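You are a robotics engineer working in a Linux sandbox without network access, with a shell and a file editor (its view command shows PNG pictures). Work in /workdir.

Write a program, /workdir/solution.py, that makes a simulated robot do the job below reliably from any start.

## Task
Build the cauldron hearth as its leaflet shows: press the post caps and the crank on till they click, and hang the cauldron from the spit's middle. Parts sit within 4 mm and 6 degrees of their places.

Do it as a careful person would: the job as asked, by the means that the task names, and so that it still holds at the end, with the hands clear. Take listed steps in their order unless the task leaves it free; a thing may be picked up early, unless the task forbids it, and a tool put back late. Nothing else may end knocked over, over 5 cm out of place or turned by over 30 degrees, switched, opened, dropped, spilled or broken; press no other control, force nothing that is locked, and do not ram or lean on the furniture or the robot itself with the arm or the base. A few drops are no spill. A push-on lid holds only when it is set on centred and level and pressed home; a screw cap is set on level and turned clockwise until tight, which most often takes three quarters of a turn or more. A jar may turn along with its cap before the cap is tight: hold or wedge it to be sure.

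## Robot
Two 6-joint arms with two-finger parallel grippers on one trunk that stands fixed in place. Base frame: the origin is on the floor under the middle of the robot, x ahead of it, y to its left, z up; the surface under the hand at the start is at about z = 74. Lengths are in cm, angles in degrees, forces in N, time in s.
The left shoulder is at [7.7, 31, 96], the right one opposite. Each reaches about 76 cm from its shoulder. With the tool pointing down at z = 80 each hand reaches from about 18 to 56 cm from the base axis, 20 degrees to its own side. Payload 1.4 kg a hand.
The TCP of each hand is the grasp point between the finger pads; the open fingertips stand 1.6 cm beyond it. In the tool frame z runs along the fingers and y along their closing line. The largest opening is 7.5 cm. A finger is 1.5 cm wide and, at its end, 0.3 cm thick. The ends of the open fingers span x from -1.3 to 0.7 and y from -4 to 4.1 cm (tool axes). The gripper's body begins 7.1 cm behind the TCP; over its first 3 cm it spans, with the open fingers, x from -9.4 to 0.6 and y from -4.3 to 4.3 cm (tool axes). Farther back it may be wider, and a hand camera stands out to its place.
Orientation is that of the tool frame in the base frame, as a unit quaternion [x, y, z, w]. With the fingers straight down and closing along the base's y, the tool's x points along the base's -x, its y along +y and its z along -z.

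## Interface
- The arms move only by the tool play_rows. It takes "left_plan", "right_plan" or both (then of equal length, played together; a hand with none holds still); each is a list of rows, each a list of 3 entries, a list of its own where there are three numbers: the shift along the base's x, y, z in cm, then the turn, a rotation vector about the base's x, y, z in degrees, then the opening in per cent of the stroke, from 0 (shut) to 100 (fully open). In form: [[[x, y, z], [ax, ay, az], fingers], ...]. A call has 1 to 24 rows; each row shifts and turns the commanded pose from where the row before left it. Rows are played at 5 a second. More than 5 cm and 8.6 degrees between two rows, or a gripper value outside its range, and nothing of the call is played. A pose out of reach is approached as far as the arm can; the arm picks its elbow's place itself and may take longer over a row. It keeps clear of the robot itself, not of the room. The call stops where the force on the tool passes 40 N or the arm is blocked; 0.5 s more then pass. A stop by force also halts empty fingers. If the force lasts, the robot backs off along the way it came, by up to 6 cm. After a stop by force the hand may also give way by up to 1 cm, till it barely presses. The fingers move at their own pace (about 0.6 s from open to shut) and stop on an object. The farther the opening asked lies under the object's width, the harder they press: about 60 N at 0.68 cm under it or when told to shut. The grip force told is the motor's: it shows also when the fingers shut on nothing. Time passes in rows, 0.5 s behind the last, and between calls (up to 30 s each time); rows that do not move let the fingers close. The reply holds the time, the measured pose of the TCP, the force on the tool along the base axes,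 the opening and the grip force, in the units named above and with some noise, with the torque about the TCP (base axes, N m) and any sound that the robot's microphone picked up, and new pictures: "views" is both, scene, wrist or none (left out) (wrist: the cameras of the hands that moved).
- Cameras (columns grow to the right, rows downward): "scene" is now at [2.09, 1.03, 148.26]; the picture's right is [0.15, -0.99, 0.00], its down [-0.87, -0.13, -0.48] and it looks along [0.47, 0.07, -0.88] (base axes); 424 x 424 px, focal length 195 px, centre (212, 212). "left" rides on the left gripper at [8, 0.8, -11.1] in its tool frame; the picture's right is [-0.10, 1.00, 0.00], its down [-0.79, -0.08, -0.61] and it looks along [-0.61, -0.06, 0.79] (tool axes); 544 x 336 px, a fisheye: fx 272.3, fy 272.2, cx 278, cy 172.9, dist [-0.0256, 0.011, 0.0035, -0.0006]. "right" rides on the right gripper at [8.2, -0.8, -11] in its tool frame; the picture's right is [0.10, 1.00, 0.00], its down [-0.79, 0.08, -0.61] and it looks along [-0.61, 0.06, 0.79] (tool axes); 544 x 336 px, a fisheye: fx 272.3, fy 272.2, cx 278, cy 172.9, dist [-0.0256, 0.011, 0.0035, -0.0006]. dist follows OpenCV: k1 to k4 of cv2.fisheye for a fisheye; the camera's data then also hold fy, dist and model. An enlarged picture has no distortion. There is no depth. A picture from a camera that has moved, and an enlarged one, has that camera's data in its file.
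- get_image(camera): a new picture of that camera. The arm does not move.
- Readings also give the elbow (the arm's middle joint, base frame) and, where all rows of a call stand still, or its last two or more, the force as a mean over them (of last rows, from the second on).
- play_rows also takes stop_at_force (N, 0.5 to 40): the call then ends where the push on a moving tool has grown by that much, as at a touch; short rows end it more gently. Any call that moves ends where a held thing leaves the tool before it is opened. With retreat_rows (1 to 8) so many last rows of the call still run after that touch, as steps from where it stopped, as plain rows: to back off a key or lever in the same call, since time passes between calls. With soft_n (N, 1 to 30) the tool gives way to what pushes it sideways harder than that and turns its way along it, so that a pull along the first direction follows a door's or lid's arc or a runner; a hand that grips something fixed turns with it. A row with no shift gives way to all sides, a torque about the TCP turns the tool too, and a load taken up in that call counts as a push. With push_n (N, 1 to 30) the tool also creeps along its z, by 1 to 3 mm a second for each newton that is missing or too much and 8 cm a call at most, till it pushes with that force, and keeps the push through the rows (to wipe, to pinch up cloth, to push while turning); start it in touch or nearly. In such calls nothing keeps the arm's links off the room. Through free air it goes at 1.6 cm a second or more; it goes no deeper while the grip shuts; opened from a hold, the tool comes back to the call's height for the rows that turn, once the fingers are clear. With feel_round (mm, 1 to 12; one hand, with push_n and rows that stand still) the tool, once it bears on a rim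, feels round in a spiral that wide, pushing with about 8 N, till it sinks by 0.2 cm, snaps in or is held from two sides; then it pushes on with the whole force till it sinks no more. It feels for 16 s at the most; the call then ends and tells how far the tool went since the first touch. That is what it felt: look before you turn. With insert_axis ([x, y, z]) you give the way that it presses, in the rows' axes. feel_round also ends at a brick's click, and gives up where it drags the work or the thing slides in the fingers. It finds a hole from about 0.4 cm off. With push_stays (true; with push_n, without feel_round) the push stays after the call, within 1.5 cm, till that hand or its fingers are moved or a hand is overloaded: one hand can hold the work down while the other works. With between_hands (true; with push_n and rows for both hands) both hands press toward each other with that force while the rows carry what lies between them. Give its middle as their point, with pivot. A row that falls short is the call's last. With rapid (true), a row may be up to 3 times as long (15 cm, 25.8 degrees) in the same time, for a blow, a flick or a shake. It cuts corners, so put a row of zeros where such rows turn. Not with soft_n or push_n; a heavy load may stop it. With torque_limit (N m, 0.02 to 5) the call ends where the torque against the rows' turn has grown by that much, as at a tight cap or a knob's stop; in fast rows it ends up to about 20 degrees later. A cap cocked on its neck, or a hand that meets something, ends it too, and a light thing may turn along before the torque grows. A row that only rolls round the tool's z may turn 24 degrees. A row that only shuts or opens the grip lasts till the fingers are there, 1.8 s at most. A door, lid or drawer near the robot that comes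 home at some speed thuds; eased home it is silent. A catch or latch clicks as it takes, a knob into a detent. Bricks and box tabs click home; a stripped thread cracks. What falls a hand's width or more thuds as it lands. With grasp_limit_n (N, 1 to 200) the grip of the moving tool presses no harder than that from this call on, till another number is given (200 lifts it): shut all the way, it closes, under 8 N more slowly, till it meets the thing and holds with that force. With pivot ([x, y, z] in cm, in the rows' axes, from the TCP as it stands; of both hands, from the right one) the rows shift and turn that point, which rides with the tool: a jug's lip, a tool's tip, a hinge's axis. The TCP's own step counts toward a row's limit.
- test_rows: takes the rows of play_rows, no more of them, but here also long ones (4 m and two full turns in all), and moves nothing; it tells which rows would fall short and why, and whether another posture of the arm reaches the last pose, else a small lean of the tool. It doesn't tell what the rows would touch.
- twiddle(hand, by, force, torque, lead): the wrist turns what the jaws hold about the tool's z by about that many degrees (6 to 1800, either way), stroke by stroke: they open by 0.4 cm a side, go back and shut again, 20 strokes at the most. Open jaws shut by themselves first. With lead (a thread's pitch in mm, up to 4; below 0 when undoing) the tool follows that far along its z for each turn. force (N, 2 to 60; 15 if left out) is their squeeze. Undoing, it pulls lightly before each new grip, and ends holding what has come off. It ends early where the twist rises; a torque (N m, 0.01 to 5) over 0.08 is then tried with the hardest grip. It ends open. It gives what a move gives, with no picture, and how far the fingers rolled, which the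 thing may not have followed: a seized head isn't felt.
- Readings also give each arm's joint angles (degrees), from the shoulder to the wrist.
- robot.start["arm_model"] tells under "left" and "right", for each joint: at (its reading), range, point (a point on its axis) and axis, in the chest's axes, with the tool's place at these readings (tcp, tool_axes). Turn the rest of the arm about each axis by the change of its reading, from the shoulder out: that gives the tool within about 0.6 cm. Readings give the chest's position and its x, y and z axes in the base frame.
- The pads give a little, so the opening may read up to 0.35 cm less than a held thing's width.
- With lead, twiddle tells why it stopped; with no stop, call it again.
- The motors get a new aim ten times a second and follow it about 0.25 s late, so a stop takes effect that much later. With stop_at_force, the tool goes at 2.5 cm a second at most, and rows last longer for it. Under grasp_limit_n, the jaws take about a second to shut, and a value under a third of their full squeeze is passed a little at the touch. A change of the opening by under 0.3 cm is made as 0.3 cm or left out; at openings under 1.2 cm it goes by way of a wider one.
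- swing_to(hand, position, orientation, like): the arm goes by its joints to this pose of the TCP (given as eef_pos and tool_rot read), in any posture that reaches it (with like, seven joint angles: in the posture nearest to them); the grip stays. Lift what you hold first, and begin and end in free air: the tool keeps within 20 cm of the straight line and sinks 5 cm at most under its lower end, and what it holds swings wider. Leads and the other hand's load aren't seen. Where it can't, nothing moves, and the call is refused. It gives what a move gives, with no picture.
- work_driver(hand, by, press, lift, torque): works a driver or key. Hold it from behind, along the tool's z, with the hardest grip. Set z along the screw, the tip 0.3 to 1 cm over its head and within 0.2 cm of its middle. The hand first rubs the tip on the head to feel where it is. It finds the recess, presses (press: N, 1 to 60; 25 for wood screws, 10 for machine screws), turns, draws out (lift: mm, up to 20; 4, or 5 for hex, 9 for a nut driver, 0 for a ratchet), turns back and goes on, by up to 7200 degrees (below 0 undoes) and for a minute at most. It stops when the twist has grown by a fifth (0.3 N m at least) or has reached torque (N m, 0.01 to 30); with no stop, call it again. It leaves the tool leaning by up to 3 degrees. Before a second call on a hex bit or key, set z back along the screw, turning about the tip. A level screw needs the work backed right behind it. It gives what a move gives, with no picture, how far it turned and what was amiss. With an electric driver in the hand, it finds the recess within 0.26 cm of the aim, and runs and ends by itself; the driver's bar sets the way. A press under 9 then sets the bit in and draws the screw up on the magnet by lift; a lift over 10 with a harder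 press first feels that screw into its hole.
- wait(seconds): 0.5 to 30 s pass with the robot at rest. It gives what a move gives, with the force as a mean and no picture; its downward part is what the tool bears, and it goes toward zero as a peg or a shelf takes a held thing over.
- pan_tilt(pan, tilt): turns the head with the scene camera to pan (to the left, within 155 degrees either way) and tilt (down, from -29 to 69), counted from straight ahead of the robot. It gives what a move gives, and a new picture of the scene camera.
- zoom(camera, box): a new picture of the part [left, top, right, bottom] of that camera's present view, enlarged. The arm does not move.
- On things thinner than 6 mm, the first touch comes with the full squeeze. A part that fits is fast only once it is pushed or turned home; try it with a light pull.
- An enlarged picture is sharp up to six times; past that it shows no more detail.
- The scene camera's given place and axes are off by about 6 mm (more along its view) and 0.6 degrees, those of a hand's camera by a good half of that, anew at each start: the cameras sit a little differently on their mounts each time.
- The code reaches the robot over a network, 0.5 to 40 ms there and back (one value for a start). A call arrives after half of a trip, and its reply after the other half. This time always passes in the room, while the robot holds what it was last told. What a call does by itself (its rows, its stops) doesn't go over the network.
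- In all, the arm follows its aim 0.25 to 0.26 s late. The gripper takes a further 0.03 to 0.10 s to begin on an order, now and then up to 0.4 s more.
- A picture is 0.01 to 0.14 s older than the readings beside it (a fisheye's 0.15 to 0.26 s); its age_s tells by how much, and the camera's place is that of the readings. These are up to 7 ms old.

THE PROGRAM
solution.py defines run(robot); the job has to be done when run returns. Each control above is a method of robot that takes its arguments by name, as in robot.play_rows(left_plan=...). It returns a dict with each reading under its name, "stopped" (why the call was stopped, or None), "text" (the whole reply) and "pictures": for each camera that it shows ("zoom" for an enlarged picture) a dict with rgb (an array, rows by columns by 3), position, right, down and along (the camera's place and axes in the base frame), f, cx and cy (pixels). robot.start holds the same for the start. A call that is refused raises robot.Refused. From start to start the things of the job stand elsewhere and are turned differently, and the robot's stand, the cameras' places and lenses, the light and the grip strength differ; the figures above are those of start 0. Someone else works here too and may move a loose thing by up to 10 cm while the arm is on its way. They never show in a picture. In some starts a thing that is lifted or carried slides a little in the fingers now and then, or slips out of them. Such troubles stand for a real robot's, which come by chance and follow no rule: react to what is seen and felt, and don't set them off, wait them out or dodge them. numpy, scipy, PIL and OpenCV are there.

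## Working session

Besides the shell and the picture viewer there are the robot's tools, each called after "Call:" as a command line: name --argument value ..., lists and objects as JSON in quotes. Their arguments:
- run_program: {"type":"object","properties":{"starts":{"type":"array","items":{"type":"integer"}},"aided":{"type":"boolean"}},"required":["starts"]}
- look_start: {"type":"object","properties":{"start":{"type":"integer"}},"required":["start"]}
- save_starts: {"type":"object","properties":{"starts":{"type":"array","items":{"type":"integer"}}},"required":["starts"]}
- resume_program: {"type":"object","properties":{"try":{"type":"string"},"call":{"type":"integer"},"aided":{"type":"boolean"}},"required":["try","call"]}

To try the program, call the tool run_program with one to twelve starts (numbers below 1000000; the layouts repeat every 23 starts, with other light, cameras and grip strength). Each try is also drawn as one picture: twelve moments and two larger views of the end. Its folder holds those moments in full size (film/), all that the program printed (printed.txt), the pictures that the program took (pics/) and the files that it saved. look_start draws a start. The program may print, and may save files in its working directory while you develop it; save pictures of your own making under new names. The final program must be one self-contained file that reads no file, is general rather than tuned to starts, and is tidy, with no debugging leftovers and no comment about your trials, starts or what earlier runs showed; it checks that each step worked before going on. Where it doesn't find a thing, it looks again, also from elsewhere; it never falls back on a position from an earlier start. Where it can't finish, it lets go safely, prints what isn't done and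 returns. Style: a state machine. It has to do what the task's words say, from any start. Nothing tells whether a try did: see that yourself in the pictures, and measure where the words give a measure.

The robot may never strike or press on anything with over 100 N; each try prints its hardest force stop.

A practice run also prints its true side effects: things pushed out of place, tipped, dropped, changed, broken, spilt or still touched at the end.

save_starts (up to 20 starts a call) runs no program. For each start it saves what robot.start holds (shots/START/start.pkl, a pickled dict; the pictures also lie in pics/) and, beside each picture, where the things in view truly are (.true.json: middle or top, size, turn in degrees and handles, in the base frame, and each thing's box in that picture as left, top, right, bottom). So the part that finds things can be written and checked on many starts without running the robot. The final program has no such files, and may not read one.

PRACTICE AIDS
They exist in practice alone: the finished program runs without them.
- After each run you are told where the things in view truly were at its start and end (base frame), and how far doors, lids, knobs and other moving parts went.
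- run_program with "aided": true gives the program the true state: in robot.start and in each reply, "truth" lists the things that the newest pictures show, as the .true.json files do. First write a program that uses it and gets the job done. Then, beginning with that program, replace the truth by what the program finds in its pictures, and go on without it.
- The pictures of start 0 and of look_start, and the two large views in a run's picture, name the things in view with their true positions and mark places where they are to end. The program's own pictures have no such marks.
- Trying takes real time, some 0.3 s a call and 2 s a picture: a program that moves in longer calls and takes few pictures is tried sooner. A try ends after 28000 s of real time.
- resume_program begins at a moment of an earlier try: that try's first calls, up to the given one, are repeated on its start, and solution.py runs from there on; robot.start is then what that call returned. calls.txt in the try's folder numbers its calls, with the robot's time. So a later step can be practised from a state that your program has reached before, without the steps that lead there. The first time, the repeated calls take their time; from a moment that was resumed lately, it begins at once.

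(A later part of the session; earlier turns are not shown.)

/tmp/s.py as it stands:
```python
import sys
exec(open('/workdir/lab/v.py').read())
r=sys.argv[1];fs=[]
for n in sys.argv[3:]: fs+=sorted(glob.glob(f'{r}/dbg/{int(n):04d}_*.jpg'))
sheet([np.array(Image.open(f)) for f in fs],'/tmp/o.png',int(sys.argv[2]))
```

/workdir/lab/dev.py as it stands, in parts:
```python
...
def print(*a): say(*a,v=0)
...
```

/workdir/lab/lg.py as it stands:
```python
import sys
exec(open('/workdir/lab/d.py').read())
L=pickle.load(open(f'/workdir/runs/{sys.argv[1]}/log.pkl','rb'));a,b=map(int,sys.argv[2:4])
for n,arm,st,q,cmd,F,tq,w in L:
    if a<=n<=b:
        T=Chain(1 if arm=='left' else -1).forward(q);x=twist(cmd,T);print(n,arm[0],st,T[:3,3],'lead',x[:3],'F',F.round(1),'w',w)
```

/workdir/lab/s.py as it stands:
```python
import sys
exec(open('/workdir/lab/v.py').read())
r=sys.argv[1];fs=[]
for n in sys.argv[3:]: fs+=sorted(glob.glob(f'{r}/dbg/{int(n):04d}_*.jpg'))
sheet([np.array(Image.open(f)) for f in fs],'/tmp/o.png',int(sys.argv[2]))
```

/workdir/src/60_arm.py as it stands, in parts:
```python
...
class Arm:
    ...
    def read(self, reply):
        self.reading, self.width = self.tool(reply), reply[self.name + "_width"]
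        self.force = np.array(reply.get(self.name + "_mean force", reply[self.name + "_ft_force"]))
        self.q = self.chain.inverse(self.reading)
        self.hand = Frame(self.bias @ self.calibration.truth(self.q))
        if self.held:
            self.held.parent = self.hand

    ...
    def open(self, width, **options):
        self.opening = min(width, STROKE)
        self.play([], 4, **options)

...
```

```bash
cd /workdir; cat src/20_vision.py
```

```text
# ---------------------------------------------------------------- fitting shapes to pictures

# Log colour is split into brightness and two tints; tints count more, as shadows leave them alone.
TINTS = np.array([[1 / 3, 1 / 3, 1 / 3], [1.6, -1.6, 0], [0, 1.3, -1.3]], np.float32)
# How far (cm) a body's whole outline may seem swollen or shrunk by gloss and blur.
OUTLINE_DOUBT = 0.008


class View:
    """An enlarged (pinhole) picture, the frame of its camera and the pieces of the robot that may show in it."""

    def __init__(self, source, picture, camera, screens=()):
        self.source, self.camera, self.screens = source, camera, list(screens)
        self.balance = self.doubt = None
        self.rgb = np.asarray(picture["rgb"])
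        self.f = picture["f"]
        self.centre = np.array([picture["cx"], picture["cy"]]) - 0.5
        self.size = np.array(self.rgb.shape[1::-1])
        smooth = cv2.GaussianBlur(self.rgb.astype(np.float32), (0, 0), 0.8)
        self.tone = np.log(smooth + 14) @ TINTS.T

    @cached_property
    def light(self):
        """The picture in linear light, in which blur doesn't shift an edge toward its dark side."""
        return cv2.GaussianBlur((self.rgb / np.float32(255)) ** 2.2, (0, 0), 0.7)

    def project(self, points):
        d = carry(inverse(self.camera.T), points)
        return self.centre + self.f * d[..., :2] / np.maximum(d[..., 2:], 0.5)

    def rays(self, pixels):
        d = np.c_[(np.atleast_2d(pixels) - self.centre) / self.f, np.ones(len(np.atleast_2d(pixels)))]
        return unit(d @ self.camera.T[:3, :3].T)

    def at_height(self, pixels, z):
        eye, d = self.camera.T[:3, 3], self.rays(pixels)
        return eye + d * ((z - eye[2]) / d[:, 2])[:, None]

    def holds(self, pixels, border=0):
        return np.all((pixels >= border) & (pixels <= self.size - 1 - border), axis=-1)

    def sample(self, pixels, image=None):
        grid = pixels.reshape(len(pixels), -1, 2).astype(np.float32)
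        out = cv2.remap(self.tone if image is None else image, grid, None, cv2.INTER_LINEAR,
                        borderMode=cv2.BORDER_REPLICATE)
        return out.reshape(pixels.shape[:-1] + out.shape[2:])

    def hidden(self, points, bodies):
        hit = np.zeros(len(points), bool)
        eye = self.camera.T[:3, 3]
        length = np.linalg.norm(points - eye, axis=1)
        rays = (points - eye) / length[:, None]
        for body in bodies + self.screens:
            T, reach = body.T, body.shape.radius + body.margin
            to = carry(T, body.shape.centre) - eye
            along = rays @ to
            near = np.flatnonzero(~hit & (to @ to - along ** 2 < reach ** 2) & (along - reach < length))
            if len(near):
                back = inverse(T)
                hit[near] = body.shape.blocks(carry(back, eye), carry(back, points[near]), body.margin)
        return hit


class Edges:
    """Points on the edges of a body that a view should show."""

    def __init__(self, view, body, others, most=260):
        self.view, self.body = view, body
        shape, T = body.shape, body.T
        e = shape.edges
        eye = carry(inverse(T), view.camera.T[:3, 3])
        facing = (unit(eye - e[:, 0])[:, None] * e[:, 2:]).sum(2)
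        contour = (facing[:, 0] > 0) != (facing[:, 1] > 0)
        drawn = shape.sharp | (shape.kind != OUTLINE)
        chosen = np.flatnonzero(contour | (drawn & (facing.min(1) > 0.15)))
        ends = view.project(carry(T, e[chosen, :2]))
        length = np.linalg.norm(ends[:, 1] - ends[:, 0], axis=1)
        length *= view.holds(ends, -60).any(1) & (length < 900)
        total = np.cumsum(length)
        self.step = max(3.0, length.sum() / most)
        at = np.arange(self.step / 2, length.sum(), self.step)
        k = np.minimum(np.searchsorted(total, at), len(total) - 1)
        part = ((total[k] - at) / length[k])[:, None]
        index = chosen[k]
        points = e[index, 0] * part + e[index, 1] * (1 - part)
        sight = unit(points - eye)
        outward = unit(e[index, 2] + e[index, 3])
        across = unit(np.cross(sight, e[index, 1] - e[index, 0]))
        across *= np.where(contour[index] & ((across * outward).sum(1) < 0), -1, 1)[:, None]
        smooth = contour[index] & ~shape.sharp[index]
        across[smooth] = unit(outward - sight * (outward * sight).sum(1, keepdims=True))[smooth]
        world = carry(T, points)
        keep = view.holds(view.project(world), 3)
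        self.framed = int(keep.sum())
        keep[keep] = ~shape.blocks(eye, points[keep])
        self.own = int(keep.sum())
        keep[keep] = ~view.hidden(world[keep], [b for b in others if b is not body])
        self.points, self.across = points[keep], across[keep]
        self.kind, self.contour = shape.kind[index][keep], contour[index][keep]
        self.place()

    def __len__(self):
        return len(self.points)

    def place(self):
        """Project the points and the directions across their edges."""
        T = self.body.T
        self.world = carry(T, self.points)
        self.pixels = self.view.project(self.world)
        along = np.cross(self.across @ T[:3, :3].T, unit(self.world - self.view.camera.T[:3, 3]))
        self.tangent = unit(self.view.project(self.world + 0.01 * along) - self.pixels)
        normal = self.tangent[:, ::-1] * [1, -1]
        outward = self.view.project(self.world + 0.01 * self.across @ T[:3, :3].T) - self.pixels
        self.normal = normal * np.sign((normal * outward).sum(1, keepdims=True))

    def profile(self, pixels, reach, image=None):
        """The picture, pixel by pixel across each point's edge."""
        steps = np.arange(-reach, reach + 1)[None, :, None, None]
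        side = np.array([-1.5, 0, 1.5])[None, None, :, None]
        grid = pixels[:, None, None] + steps * self.normal[:, None, None] + side * self.tangent[:, None, None]
        return self.view.sample(grid, image).mean(2)

    def steepest(self, pixels):
        """How far from these pixels the light changes fastest."""
        light, steps = self.profile(pixels, 3, self.view.light), np.arange(-2.5, 3)
        change = (light[:, 5] - light[:, 1]) / (light.mean(1) + 0.003) ** 2
        slope = np.maximum((np.diff(light, axis=1) * change[:, None]).sum(2), 0) ** 2 * np.exp(-steps ** 2 / 24)
        return slope @ steps / (slope.sum(1) + 1e-12)

    def response(self, pixels, reach):
        """How much the picture looks like each point's edge, pixel by pixel across it."""
        tone = self.profile(pixels, reach + 4)
        out = np.linalg.norm(tone[:, 5:-3] - tone[:, 3:-5], axis=2)
        joint = self.kind == JOINT
        if joint.any():
            grey = tone[joint, :, 0]
            middle = (grey[:, 3:-5] + 2 * grey[:, 4:-4] + grey[:, 5:-3]) / 4
            sides = (grey[:, :-8] + grey[:, 1:-7] + grey[:, 7:-1] + grey[:, 8:]) / 4
            out[joint] = 1.5 * np.maximum(sides - middle, 0)
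        return out

    def measure(self, reach):
        """Pick for each point the likeliest edge within reach; note where and how clear it is."""
        r = self.response(self.pixels, reach + 1)
        mid = r[:, 1:-1]
        peak = (mid >= r[:, :-2]) & (mid > r[:, 2:])
        steps = np.arange(-reach, reach + 1)
        worth = peak * mid / (mid + 0.2) * np.exp(-0.5 * (steps / (0.6 * reach)) ** 2)
        k = worth.argmax(1)
        i = np.arange(len(k))
        a, b, c = r[i, k], r[i, k + 1], r[i, k + 2]
        offset = steps[k] + np.clip(0.5 * (a - c) / np.minimum(a - 2 * b + c, -1e-6), -0.5, 0.5)
        offset += self.steepest(self.pixels + offset[:, None] * self.normal) * (self.kind != JOINT)
        self.found = self.pixels + offset[:, None] * self.normal
        self.clear = np.clip((b - 0.035) / 0.09, 0, 1) * (worth[i, k] > 0)
        self.weight = self.clear * worth[i, k] / (worth.sum(1) + 1e-6) * np.where(
            self.contour | (self.kind != OUTLINE), 1.0, 0.4)

    def miss(self):
        return ((self.pixels - self.found) * self.normal).sum(1)

    def pull(self):
        """How each point's miss grows as the point moves in the room."""
        C = self.view.camera.T
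        d = carry(inverse(C), self.world)
        n = self.normal
        g = np.c_[n, -(n * d[:, :2]).sum(1) / d[:, 2]] * (self.view.f / d[:, 2:])
        return g @ C[:3, :3].T

    def support(self, cm=0.035):
        """The share of the outline, rims and joints that lies on an edge of the picture, give or take so much."""
        main = self.contour | (self.kind != OUTLINE)
        if main.sum() < 4:
            return 0.0
        distance = np.linalg.norm(self.world.mean(0) - self.view.camera.T[:3, 3])
        within = max(1.3, cm * self.view.f / distance)
        return float((self.clear * np.exp(-0.5 * (self.miss() / within) ** 2))[main].mean())


def support(edges, cm=0.035):
    """The support of one body in several views, each counted by how much of it shows there."""
    return float(np.average([e.support(cm) for e in edges], weights=[len(e) + 1e-6 for e in edges]))


class Free:
    """A frame that a fit may move, with the covariance (in its parent's axes) that it has beforehand."""

    def __init__(self, frame, covariance):
        self.frame, self.mean, self.covariance = frame, frame.local.copy(), covariance
        self.axes = np.kron(np.eye(2), np.eye(3) if frame.parent is None else frame.parent.T[:3, :3])
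        self.prior = np.linalg.inv(self.axes @ covariance @ self.axes.T)

    def centre(self):
        return self.mean if self.frame.parent is None else self.frame.parent.T @ self.mean

    def reset(self):
        self.frame.local = self.mean.copy()

    def surprise(self):
        """The square of how many standard deviations it has been moved."""
        x = twist(self.frame.T, self.centre())
        return x @ self.prior @ x


def fit(sights, free, others, reaches=(10, 7, 5, 3, 3), most=260):
    """Move the free frames till the bodies' edges lie on those of the pictures.

    sights are (view, body) pairs; others are the bodies that may stand in front.
    Returns the edges of each sight; each Free gets the covariance that is left."""
    size = 6 * len(free)
    edges = []
    for reach in reaches:
        edges = [Edges(view, body, others, most) for view, body in sights]
        seen = [e for e in edges if len(e)]
        for e in seen:
            e.measure(reach)
        for _ in range(3 if free else 0):
            H, b = np.zeros((size, size)), np.zeros(size)
            for i, v in enumerate(free):
                s = slice(6 * i, 6 * i + 6)
                H[s, s] = v.prior
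                b[s] = v.prior @ twist(v.frame.T, v.centre())
            for e in seen:
                miss, pull = e.miss(), e.pull()
                J = np.zeros((len(e), size))
                for i, v in enumerate(free):
                    sign = int(e.body.rides_on(v.frame)) - int(e.view.camera.rides_on(v.frame))
                    if sign:
                        J[:, 6 * i:6 * i + 6] = sign * np.c_[pull, np.cross(e.world - v.frame.T[:3, 3], pull)]
                noise = 0.5 + 0.25 * reach
                w = e.weight / (1 + (miss / (0.2 + 0.3 * reach)) ** 2) ** 2 / noise ** 2 * min(1, e.step / 8)
                swelling = e.contour * np.linalg.norm(pull, axis=1) * OUTLINE_DOUBT
                shared = w * swelling / np.sqrt(1 + w @ swelling ** 2)
                H += (J.T * w) @ J - np.outer(shared @ J, shared @ J)
                b += J.T @ (w * miss) - (shared @ J) * (shared @ miss)
            C = np.linalg.inv(H)
            x = -C @ b
            for i, v in enumerate(free):
                s = slice(6 * i, 6 * i + 6)
                v.frame.T, v.covariance = nudge(v.frame.T, x[s]), v.axes.T @ C[s, s] @ v.axes
            for e in seen:
                e.place()
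    return edges


def best_shift(edges, reach):
    """The shift (pixels) within reach that lays all these edges of one view on the picture's."""
    edges = [e for e in edges if len(e)]
    if not edges:
        return np.zeros(2)
    view = edges[0].view
    scale = max(1, int(np.ceil(reach / 9)))
    tone = cv2.GaussianBlur(view.tone, (0, 0), 0.6 * scale)
    du = cv2.Sobel(tone, -1, 1, 0, ksize=1) * scale
    dv = cv2.Sobel(tone, -1, 0, 1, ksize=1) * scale
    groove = cv2.GaussianBlur(tone[..., 0], (0, 0), 2 * scale) - tone[..., 0]
    steps = np.arange(-9, 10) * scale
    shifts = np.stack(np.meshgrid(steps, steps), -1).reshape(-1, 2)
    score = np.zeros(len(shifts))
    for e in edges:
        grid, n = e.pixels[:, None] + shifts, e.normal[:, None, None]
        a, b = view.sample(grid, du), view.sample(grid, dv)
        across = np.linalg.norm(a * n[..., 0] + b * n[..., 1], axis=2)
        along = np.linalg.norm(a * n[..., 1] - b * n[..., 0], axis=2)
        r = np.maximum(np.where(e.kind[:, None] == JOINT, 3 * view.sample(grid, groove), across - along), 0)
        score += e.step * (r / (r + 0.15)).sum(0)
    score *= np.exp(-0.5 * (shifts ** 2).sum(1) / (2.0 * reach) ** 2)
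    return shifts[score.argmax()].astype(float)


def take_shift(edges, pixels, free):
    """Move one free frame, as its prior likes best, so that these edges shift by so many pixels."""
    e = max(edges, key=len)
    if not len(e):
        return
    C = e.view.camera.T
    point = e.world.mean(0)
    d = carry(inverse(C), point)
    g = np.c_[np.eye(2), -d[:2] / d[2]] * e.view.f / d[2] @ C[:3, :3].T
    J = np.c_[g, np.cross(point - free.frame.T[:3, 3], g)] * (1 if e.body.rides_on(free.frame) else -1)
    P = np.linalg.inv(free.prior)
    free.frame.T = nudge(free.frame.T, P @ J.T @ np.linalg.solve(J @ P @ J.T + np.eye(2), pixels))
```

View /tmp/o.png

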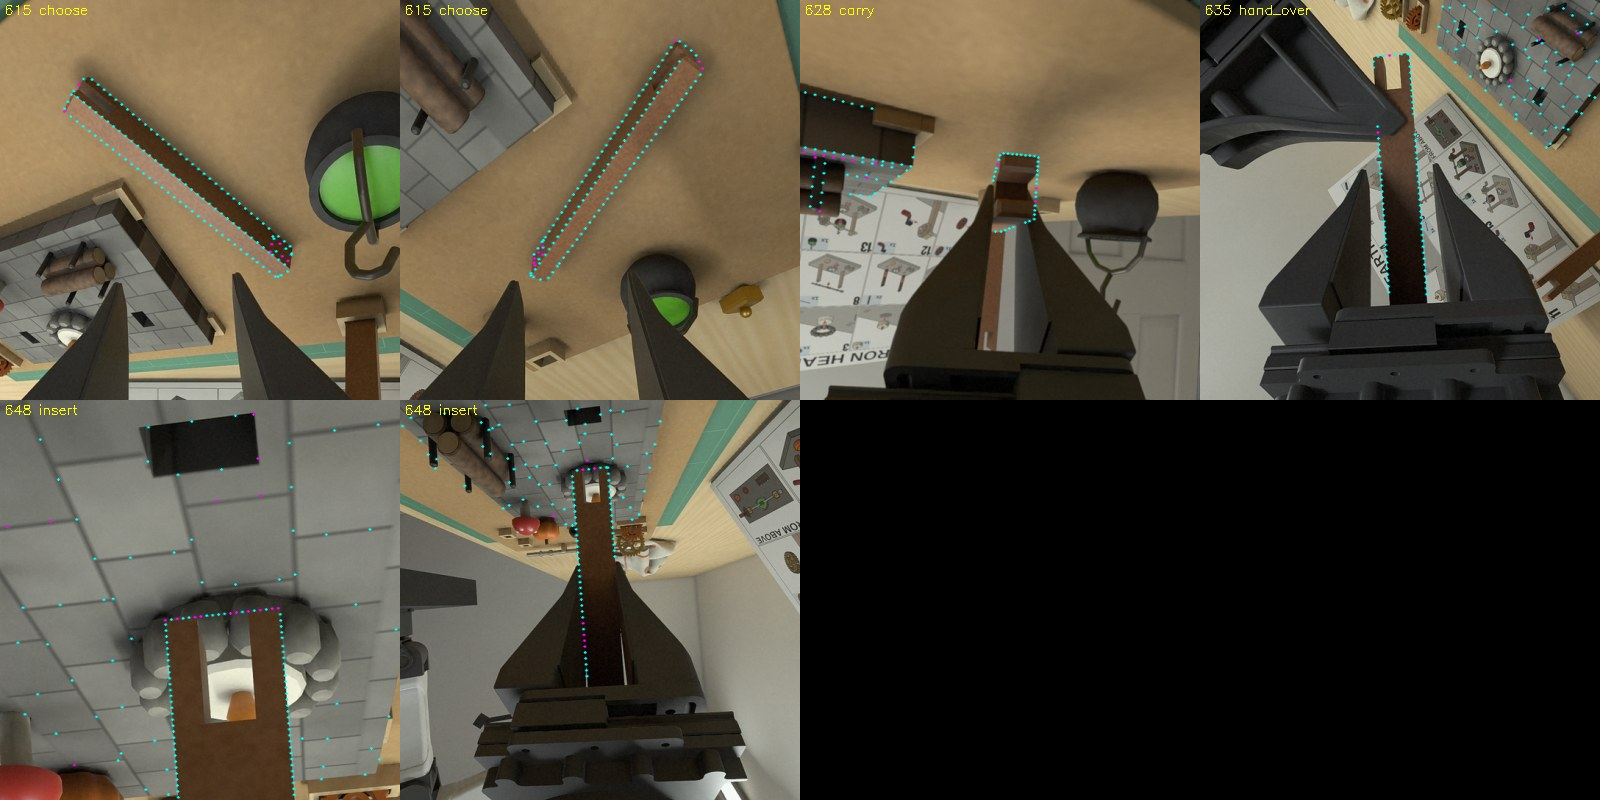

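```bash
cd /workdir; cat lab/d.py; cat lab/loc.py; sed -n 1,94p src/35_world.py
```

```text
exec(open('/workdir/lab/v.py').read())
import os;os.chdir('/tmp')
_src=open('/workdir/lab/dev.py').read()
exec(_src[:_src.index('def wrap(')].replace('def draw(','def ddraw(').replace('(draw(v,E))','(ddraw(v,E))'))
exec(_src[_src.index('def load(name'):_src.index("@wrap(Finder,'inspect')")])
K=make_kinds()
def retone(V):
    for v in V: v.tone=np.log(cv2.GaussianBlur(v.rgb.astype(np.float32),(0,0),0.8)+14)@TINTS.T
    return V
def over(views,bodies,world,size=400):
    out=[]
    for v in views:
        E=[Edges(v,b,world.things()) for b in bodies]
        for e in E:
            if len(e): e.measure(3)
        out.append(ddraw(v,E,size))
    return out
import json
def mosaic(run,first=0):
    F=sorted(glob.glob(run+'/pics/*zoom.png'),key=lambda f:int(f.split('/')[-1].split('_')[0]))[first:first+6]
    c=json.load(open(F[0][:-3]+'json'));I=[np.array(Image.open(f).convert('RGB')) for f in F]
    c['rgb']=np.vstack([np.hstack(I[:3]),np.hstack(I[3:])]);return View('scene',c,Frame(camera_pose(c)))
def truth0(layout): return json.load(open(f'/workdir/shots/{layout}/pics/000_scene.true.json'))['things']
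def pic(run,call):
    Z=[int(l.split()[0]) for l in open(run+'/calls.txt') if l.strip().endswith('zoom')]
    f=sorted(glob.glob(run+'/pics/*zoom.png'),key=lambda f:int(f.split('/')[-1].split('_')[0]))[Z.index(call)]
    c=json.load(open(f[:-3]+'json'));c['rgb']=np.array(Image.open(f).convert('RGB'));return c
def hview(run,call,arm):
    v=View(arm.name,pic(run,call),Frame(arm.calibration.mount,arm.hand),arm.screens(0.1)+arm.other.screens(0.4));v.doubt=arm.calibration.doubt(arm.q);return v
def see(run,n):
    arm,V,parts,t,off,st=load('/workdir/runs/%s/see/%04d.pkl'%(run,n),None,K);return arm,retone(V),parts,t,off
exec(open('/workdir/lab/d.py').read())
import sys,time
ims=[]
for f in sorted(glob.glob(f'/workdir/runs/{sys.argv[1]}/loc/*.pkl')):
  w,part,V,spot,t,off=load(f,None,K)
  if part.kind.name not in sys.argv[2:]: continue
  part.shape=part.kind.shape;retone(V);t0=time.time();maps=[w.colours(v,part) for v in V];r=w.locate(part,maps,spot)
  print(f[-21:-4],part.kind.name,np.array(r),'tilt',angle(part.T[:3,2],EZ),t and t['tilt'],t and part.middle+off-t['centre'],'%.0fs'%(time.time()-t0))
  if r[1]<.7: ims+=over(V,[part],w,300)
if ims: sheet(ims[:12],'/tmp/o.png',6)
# ---------------------------------------------------------------- what stands on the table

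SLAB_TOP, RELIEF_CELL = 77.1, 0.1
KEY_HEIGHTS = {"brew": 2.3, "black": 0.0}
LEAFLET_SIZE, LEAFLET_LEAN = (42.0, 30.5), 27.0


def varied(worth, ways, n):
    """The n best, counting against each the better ones that lie the same way up."""
    order = np.argsort(-worth)
    way = ways[order]
    rank = np.array([(way[:i] == w).sum() for i, w in enumerate(way)])
    return order[np.argsort(0.02 * rank - worth[order])[:n]]


def relief(blocks):
    """A map of heights round the slab, with some upright blocks on the table."""
    steps = np.arange(-36 + RELIEF_CELL / 2, 36, RELIEF_CELL)
    heights = np.full((len(steps), len(steps)), TABLE_Z)
    for block in blocks:
        low, high = block.points.min(0), block.points.max(0)
        inside = np.ix_(*[(steps > low[k]) & (steps < high[k]) for k in (0, 1)])
        heights[inside] = np.maximum(heights[inside], high[2])
    return heights


class Part(Frame):
    """A part of the kit; its parent is the slab, or the hand that holds it."""

    def __init__(self, kind, parent, local=None):
        super().__init__(pose() if local is None else local, parent, kind.shape, 0.05)
        self.kind, self.seat = kind, None
        self.found = self.sure = local is not None
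        self.doubt = spread((0.3, 0.3, 0.05), (0.5, 0.5 if kind.name == "post" else 4, 3))

    @property
    def middle(self):
        return carry(self.T, self.shape.centre)


class World:
    """The slab, the things fixed around it and the parts."""

    def __init__(self, kinds):
        self.kinds, self.rng, self.tones = kinds, np.random.default_rng(0), {}
        self.clicked = False
        self.slab = slab = Frame(shift(45, 0, SLAB_TOP), shape=slab_shape())
        self.holders = [Frame(pose(), slab, shape, 0.1) for shape in holder_shapes()]
        self.relief = relief([box(*BOARD_EDGES, (TABLE_Z, BOARD_Z), "board"), slab.shape.solids[0]]
                             + [holder.shape.solids[0] for holder in self.holders])
        width, height = LEAFLET_SIZE
        self.leaflet = Frame(pose(turn(EY, LEAFLET_LEAN), (16, 0, TABLE_Z)), slab,
                             Shape([box((0, 0.4), (-width / 2, width / 2), (0, height), "paper")]), 0.3)
        racked = [("post", np.eye(3), (7.8, 30, BOARD_Z)), ("post", turn(EZ, 90), (7.8, 24.2, BOARD_Z)),
                  ("spit", turn(EY, 90), (-3, -30, -0.6)), ("crank", ALONG_Y, (-2.5, -19, -1.4)),
                  ("big gear", ALONG_Y, (7, -23.9, 0.3)), ("little gear", ALONG_Y, (7, -18.4, -0.45))]
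        racked += [("log", turn(EZ, 12 * k) @ ALONG_Y, (-13.8, 9.5 * k, -1.5)) for k in (1, 0, -1)]
        self.parts = [Part(kinds[name], slab, pose(R, p)) for name, R, p in racked]
        self.parts += [Part(kinds[name], slab)
                       for name in ("cauldron", "pumpkin", "toadstool", "cap", "cap", "flame", "ring")]

    def things(self, but=None):
        """All that may hide something or be in the way, the robot aside."""
        return [self.slab, self.leaflet] + self.holders + [p for p in self.parts if p.found and p is not but]

    def headroom(self):
        """How high the parts may stand whose places aren't known."""
        return max([p.kind.height for p in self.parts if not p.found], default=0.0)

    def level(self, points):
        """Height of the table, the board, the slab or a holder under these points."""
        cells = (carry(inverse(self.slab.T), points)[..., :2] / RELIEF_CELL + len(self.relief) / 2).astype(int)
        cells = np.clip(cells, 0, len(self.relief) - 1)
        return SLAB_TOP + self.relief[cells[..., 0], cells[..., 1]]

    def on_table(self, points):
        x, y, _ = np.moveaxis(carry(inverse(self.slab.T), points), -1, 0)
        behind = carry(inverse(self.leaflet.T), points)
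        screened = (behind[..., 0] > -0.5) & (np.abs(behind[..., 1]) < LEAFLET_SIZE[0] / 2 + 3)
        return (x > TABLE_FRONT - 0.5) & (x < 30) & (np.abs(y) < 56) & ~screened

    def balance(self, view, usual):
        """The tone that the board has in this view, judged from all the bare ground in it."""
        pixels = np.stack(np.meshgrid(*[np.linspace(8, n - 8, 22) for n in view.size]), -1).reshape(-1, 2)
        pixels = pixels[view.rays(pixels)[:, 2] < -0.15]
        tones = []
        for colour, z in (("slab", 0), ("board", BOARD_Z), ("table", TABLE_Z)) if len(pixels) else ():
            points = view.at_height(pixels, SLAB_TOP + z + 0.1)
            x, y, _ = carry(inverse(self.slab.T), points).T
            use = (np.abs(self.level(points) - SLAB_TOP - z) < 0.1) & self.on_table(points)
            use &= (colour != "table") | (np.abs(y) > 33) | (x > 15)
            use[use] = ~view.hidden(points[use], self.things())
            if use.any():
                tones += list(view.sample(pixels[use]) - PALETTE[colour][0])
```

```bash
cd /workdir; for s in 75 51 55; do echo == $s; grep -n "cauldron" runs/032_start$s/full.txt | grep -v "guess" | cut -d: -f2- | cut -c1-140 | sed -n 2,32p; done
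```

```text
== 75
758 plan cauldron left w 0.36 pad [-0.6 0. 8.9] z [0. -0.2 -1.] off 3.00
762 see cauldron [0.95 0.63] h 0.09 p 0.18 0.4 e [0.11 -0.13 -0.09] tilt 0.4/0 ray 0.7%
764 see cauldron [0.96 0.61] h 0.03 p 0.01 0.1 e [0.11 -0.14 -0.09] tilt 0.4/0 ray 0.8%
772 see cauldron [0.94 0.64] h 0.03 p 0.02 0.1 e [0.14 -0.09 -0.09] tilt 0.9/1 ray 0.8%
772 setback: the cauldron can't be put on as it is held
775 see cauldron [0.94 0.63] h 0.02 p 0.01 0.0 e [0.17 -0.11 -0.09] tilt 0.8/1 ray 0.8%
777 see cauldron [0.91 0.66] h 0.10 p 0.01 0.1 e [0.07 -0.02 -0.13] tilt 0.5/1 ray 0.7%
786 inspect cauldron True [0.23 0.62] [32.9 22.6 79.8] e [0.1 0.23 -0.07] tilt 0.6/0 ray 1.0%
786 plan cauldron right w 0.36 pad [-0.1 0. 10.] z [-0.3 0.7 -0.6] off 3.00
791 see cauldron [0. 0.67] h 0.02 p 0.07 2.5 e [-0.04 0.44 -0.02] tilt 1.9/0 ray 2.0%
793 see cauldron [0. 0.66] h 0.02 p 0.03 0.2 e [-0.06 0.43 -0.01] tilt 1.9/0 ray 2.1%
799 see cauldron [0. 0.65] h 0.01 p 0.05 0.5 e [-0.04 0.45 -0.01] tilt 2.2/1 ray 2.4%
804 see cauldron [0. 0.66 0.85] h 0.13 p 0.04 0.5 e [0.3 -0.12 -0.28] tilt 0.2/2 ray 2.4%
807 see cauldron [0. 0.62 0.74] h 0.05 p 0.09 0.6 e [0.34 -0.1 -0.23] tilt 0.9/2 ray 2.5%
810 see cauldron [0. 0.87] h 0.03 p 0.05 1.0 e [-1.58 -0.23 9.15] tilt 146.9/2 ray 3.1%
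810 setback: the cauldron can't be put on as it is held
813 see cauldron [0. 0.88] h 0.02 p 0.06 0.5 e [-1.53 -0.22 9.29] tilt 147.5/2 ray 3.7%
813 setback: there is no room to set the cauldron down
816 see cauldron [0. 0.88] h 0.01 p 0.01 0.4 e [-1.57 -0.13 9.27] tilt 147.6/2 ray 3.4%
816 setback: there is no room to set the cauldron down
819 see cauldron [0. 0.86] h 0.01 p 0.04 0.3 e [-1.53 -0.13 9.34] tilt 148.1/1 ray 3.6%
819 setback: there is no room to set the cauldron down
822 see cauldron [0. 0.86] h 0.01 p 0.01 0.2 e [-1.53 -0.09 9.32] tilt 148.1/1 ray 3.5%
822 setback: there is no room to set the cauldron down
825 see cauldron [0. 0.81] h 0.00 p 0.02 0.3 e [-1.54 -0.2 9.29] tilt 148.1/2 ray 3.3%
825 setback: there is no room to set the cauldron down
828 see cauldron [0. 0.81] h 0.00 p 0.01 0.3 e [-1.54 -0.19 9.29] tilt 148.2/2 ray 3.4%
828 setback: there is no room to set the cauldron down
831 see cauldron [0. 0.77] h 0.00 p 0.01 0.2 e [-1.56 -0.15 9.29] tilt 148.1/2 ray 3.2%
831 setback: there is no room to set the cauldron down
834 see cauldron [0. 0.82] h 0.00 p 0.01 0.2 e [-1.58 -0.14 9.31] tilt 148.0/2 ray 3.1%
== 51
703 plan cauldron left w 0.36 pad [-0.1 0. 10.] z [0.2 -0.7 -0.6] off 3.00
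707 see cauldron [0.82 0.62] h 0.14 p 0.31 2.2 e [0.31 -0.24 -0.09] tilt 2.2/0 ray 1.6%
709 see cauldron [0.83 0.62] h 0.04 p 0.01 0.1 e [0.3 -0.24 -0.1] tilt 2.2/0 ray 1.7%
715 see cauldron [0.82 0.62] h 0.08 p 0.13 0.8 e [0.37 -0.36 -0.12] tilt 2.1/1 ray 2.7%
715 setback: the cauldron can't be put on as it is held
718 see cauldron [0.74 0.88] h 0.02 p 0.09 0.7 e [0.74 -1.63 9.54] tilt 179.4/1 ray 22.3%
720 see cauldron [0. 0.82] h 0.00 p 0.05 0.5 e [-2.59 -8.83 1.32] tilt 107.2/75 ray 20.8%
729 inspect cauldron False [-1. 0.04] [32. 20.3 77.5] e [-2.12 -8.74 0.9] tilt 103.2/93 ray -26.4%
740 inspect cauldron False [0.63 0.22] [35.8 34.3 75.7] e [1.74 5.28 -0.85] tilt 107.9/93 ray 16.6%
807 inspect cauldron True [0.53 0.66] [34.5 29.5 76.5] e [0.43 0.46 -0.11] tilt 93.9/93 ray 0.1%
807 plan cauldron left w 0.36 pad [-0. 0. 9.8] z [0.2 0. -1.] off 3.00
811 see cauldron [0. 0.73] h 0.07 p 0.17 3.4 e [0.43 0.38 0. ] tilt 91.3/93 ray -0.2%
813 see cauldron [0. 0.68] h 0.05 p 0.05 0.2 e [0.44 0.41 -0.03] tilt 91.3/93 ray -0.2%
819 see cauldron [0.91 0.65] h 0.13 p 0.07 0.5 e [0.49 0.33 0.05] tilt 91.5/93 ray -0.9%
824 see cauldron [0. 0.62 0.87] h 0.22 p 0.08 0.2 e [-0.24 -0.06 -0.19] tilt 0.7/2 ray -2.2%
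827 see cauldron [0. 0.75] h 0.08 p 0.02 0.2 e [-2.14 0. 9.04] tilt 166.9/2 ray 36.2%
827 setback: the cauldron can't be put on as it is held
830 see cauldron [0. 0.84] h 0.05 p 0.03 0.3 e [-2.13 -0.02 9.08] tilt 166.8/2 ray 36.4%
830 setback: there is no room to set the cauldron down
833 see cauldron [0. 0.76] h 0.03 p 0.05 0.3 e [-2.15 -0.08 9.07] tilt 166.6/2 ray 36.4%
833 setback: there is no room to set the cauldron down
836 see cauldron [0. 0.77] h 0.02 p 0.05 0.4 e [-2.06 -0.08 9.02] tilt 166.4/2 ray 36.5%
836 setback: there is no room to set the cauldron down
839 see cauldron [0. 0.79] h 0.01 p 0.05 0.4 e [-2.06 -0.13 9.03] tilt 166.3/2 ray 36.5%
839 setback: there is no room to set the cauldron down
842 see cauldron [0. 0.8] h 0.01 p 0.04 0.3 e [-2.08 -0.15 9.13] tilt 166.2/2 ray 36.9%
842 setback: there is no room to set the cauldron down
845 see cauldron [0. 0.8] h 0.01 p 0.04 0.3 e [-2.09 -0.17 9.11] tilt 166.1/2 ray 36.8%
845 setback: there is no room to set the cauldron down
848 see cauldron [0. 0.81] h 0.00 p 0.03 0.3 e [-2.06 -0.21 9.08] tilt 166.1/2 ray 36.8%
848 setback: there is no room to set the cauldron down
== 55
717 plan cauldron left w 0.36 pad [-0.6 0. 8.9] z [0.1 0.1 -1.] off 3.00
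721 see cauldron [0.84 0.65] h 0.04 p 0.32 2.0 e [-0.07 0.09 0.05] tilt 1.6/0 ray -0.3%
723 see cauldron [0.86 0.66] h 0.17 p 0.05 0.1 e [-0.09 0.07 0.08] tilt 1.6/0 ray -0.5%
729 see cauldron [0.78 0.28] h 0.05 p 0.80 4.5 e [-0.11 0.05 1.1] tilt 6.4/1 ray -5.5%
747 inspect cauldron False [0.39 0.37] [62.3 8.5 79.1] e [-0.28 0.8 -0.12] tilt 22.3/18 ray -2.1%
751 inspect cauldron False [-0.53 0.14] [41.6 15.3 79.7] e [-20.98 7.65 0.54] tilt 118.7/18 ray -67.2%
798 inspect cauldron False [-0.7 0.15] [47.1 -5.4 78.4] e [-15.45 -13.1 -0.79] tilt 109.0/18 ray 4.5%
817 inspect cauldron False [-0.72 0.16] [43.2 -2.9 79.5] e [-19.41 -10.56 0.3] tilt 88.6/18 ray -1.1%
821 inspect cauldron False [-0.52 0.12] [43.1 -4.1 81.4] e [-19.46 -11.78 2.15] tilt 28.2/18 ray -0.8%
828 inspect cauldron True [0.4 0.51] [62.2 8.4 79.3] e [-0.39 0.75 0.06] tilt 17.2/18 ray -2.4%
828 plan cauldron left w 4.96 pad [0.3 -0.2 4.] z [0.2 -0.7 -0.6] off 6.00
831 see cauldron [0.94 0.38] h 0.07 p 0.13 1.6 e [-0.49 0.88 -0.02] tilt 18.2/18 ray -5.1%
831 setback: the cauldron isn't where it was
835 inspect cauldron True [0.44 0.46] [61.9 8.4 79.3] e [-0.66 0.7 0.07] tilt 17.5/18 ray -2.4%
835 plan cauldron left w 4.96 pad [-0.1 0.2 4.6] z [0.2 -0.8 -0.6] off 4.50
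839 see cauldron [0.94 0.37] h 0.14 p 0.08 2.2 e [-0.6 0.78 -0.04] tilt 18.8/18 ray -5.0%
839 setback: the cauldron isn't where it was
844 inspect cauldron True [0.41 0.46] [61.8 8.4 79.2] e [-0.73 0.71 0.02] tilt 17.1/18 ray -2.4%
844 plan cauldron left w 4.96 pad [0.2 -0.3 4.] z [0.2 -0.8 -0.6] off 6.00
848 see cauldron [0.91 0.28] h 0.06 p 0.10 2.3 e [-0.78 0.89 0.01] tilt 18.3/18 ray -5.8%
848 setback: the cauldron isn't where it was
854 inspect cauldron True [0.4 0.41] [62.3 8. 79.4] e [-0.31 0.3 0.2] tilt 15.1/18 ray -1.2%
854 setback: no grip suits the cauldron
859 inspect cauldron True [0.29 0.67] [62.7 7.5 79.1] e [0.13 -0.16 -0.08] tilt 17.7/18 ray 0.8%
859 setback: no grip suits the cauldron
863 inspect cauldron True [0.41 0.42] [62. 7.6 79.3] e [-0.6 -0.13 0.11] tilt 4.5/18 ray -1.8%
863 setback: no grip suits the cauldron
868 inspect cauldron True [0.38 0.5] [62.6 7.8 79.4] e [0.03 0.1 0.22] tilt 18.9/18 ray -0.6%
868 setback: no grip suits the cauldron
870 not done: cauldron
```

```bash
cd /workdir; python3 lab/s.py runs/032_start55 4 723 729 747 828 831 848 859; cp /tmp/o.png /tmp/o1.png; grep -n "^7[23][0-9] " runs/032_start55/full.txt | cut -d: -f2- | cut -c1-220 | sed -n 1,20p
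```

```text
721 see cauldron [0.84 0.65] h 0.04 p 0.32 2.0 e [-0.07 0.09 0.05] tilt 1.6/0 ray -0.3%
723 see cauldron [0.86 0.66] h 0.17 p 0.05 0.1 e [-0.09 0.07 0.08] tilt 1.6/0 ray -0.5%
728 - pick 33s
729 see cauldron [0.78 0.28] h 0.05 p 0.80 4.5 e [-0.11 0.05 1.1] tilt 6.4/1 ray -5.5%
729 - carry 7s
731 > stopped in row 7 (left hand): the held thing left the tool; the commanded pose is now the measured one
731 setback: stopped in row 7 (left hand): the held thing left the tool; the commanded pose is now the measured one
735 - recover 2s
```

View /tmp/o1.png

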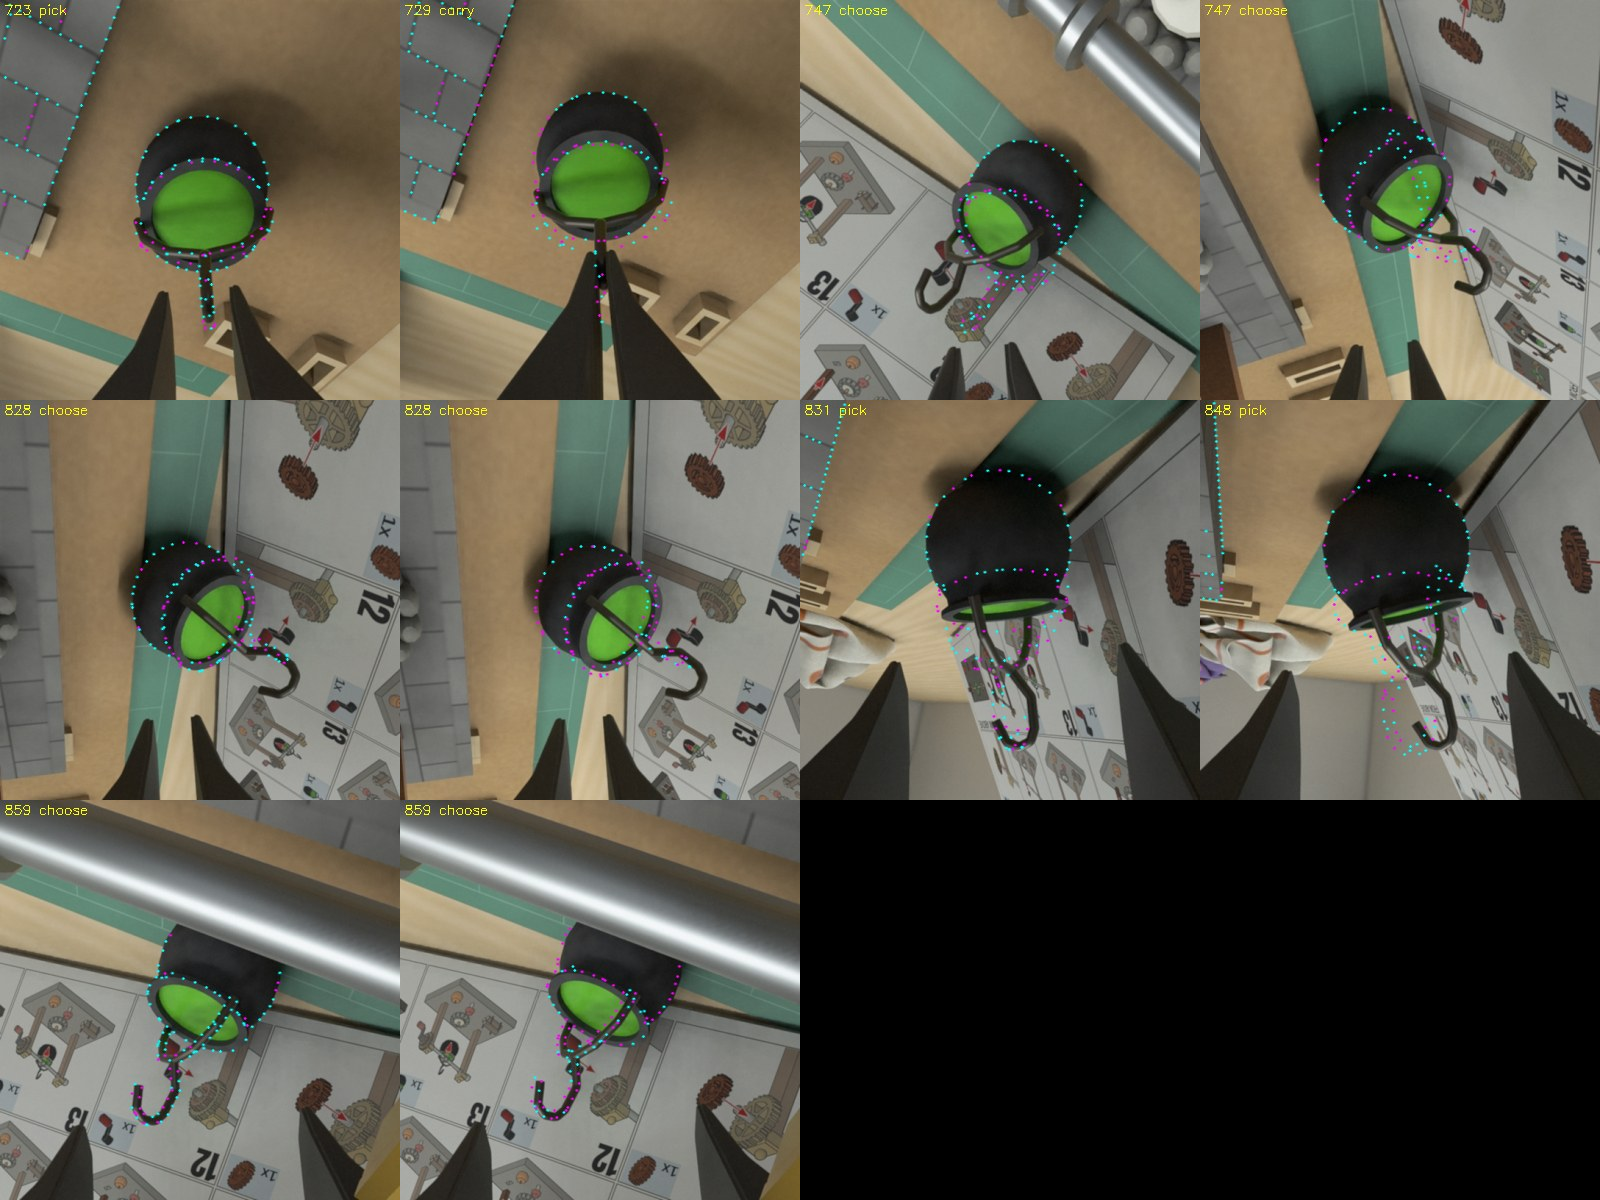

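```bash
cd /workdir; python3 lab/lg.py runs/032_start55 722 735; sed -n 724,736p runs/032_start55/calls.txt
```

```text
724 1248.6 s play_rows
725 1250.3 s play_rows
726 1252.1 s play_rows
727 1253.2 s play_rows
728 1255.7 s play_rows
729 1255.8 s zoom
730 1265.1 s play_rows
731 1266.9 s play_rows
732 1268.0 s play_rows
733 1269.4 s play_rows
734 1270.9 s play_rows
735 1273.1 s play_rows
736 1278.7 s play_rowsTraceback (most recent call last):
  File "/workdir/lab/lg.py", line 3, in <module>
    L=pickle.load(open(f'/workdir/runs/{sys.argv[1]}/log.pkl','rb'));a,b=map(int,sys.argv[2:4])
                  ~~~~^^^^^^^^^^^^^^^^^^^^^^^^^^^^^^^^^^^^^^^^^^^^^
FileNotFoundError: [Errno 2] No such file or directory: '/workdir/runs/runs/032_start55/log.pkl'
```

```bash
cd /workdir; grep -H "setback: .*left the tool" runs/0{26,27,28,29,30,31,32}_*/full.txt | cut -c1-90; python3 - <<'E'
import glob,re
for f in sorted(glob.glob('/workdir/runs/03[12]_*/full.txt')):
    L=open(f).read().split('\n');out=[];pend=[]
    for l in L:
        m=re.match(r'(\d+) see (.*?) \[([-\d. ]+)\] h ([\d.]+) p ([\d.]+) ([\d.]+)',l)
        if m: pend.append(m)
        m=re.match(r'\d+ (?:- (\w+)|placed|setback)',l)
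        if m:
            if m[1] in('carry','insert','hang','hand_over','set_down'):
                out+=['%s:%s %s/%s'%(p[1],p[2][:5],p[5],p[6]) for p in pend if float(p[5])>.35 or float(p[6])>6]
            pend=[]
    print(f[14:25],out)
E
```

```text
runs/031_start48/full.txt:492 setback: stopped in row 13 (left hand): the held thing left 
runs/032_start55/full.txt:731 setback: stopped in row 7 (left hand): the held thing left t
runs/032_start70/full.txt:1731 setback: stopped in row 16 (right hand): the held thing lef
031_start46 []
031_start47 []
031_start48 []
031_start52 []
031_start53 []
031_start54 []
032_start49 []
032_start50 []
032_start51 []
032_start55 ['729:cauld 0.80/4.5']
032_start56 []
032_start57 []
032_start70 []
032_start75 []grep: runs/029_*/full.txt: No such file or directory
grep: runs/030_*/full.txt: No such file or directory
```

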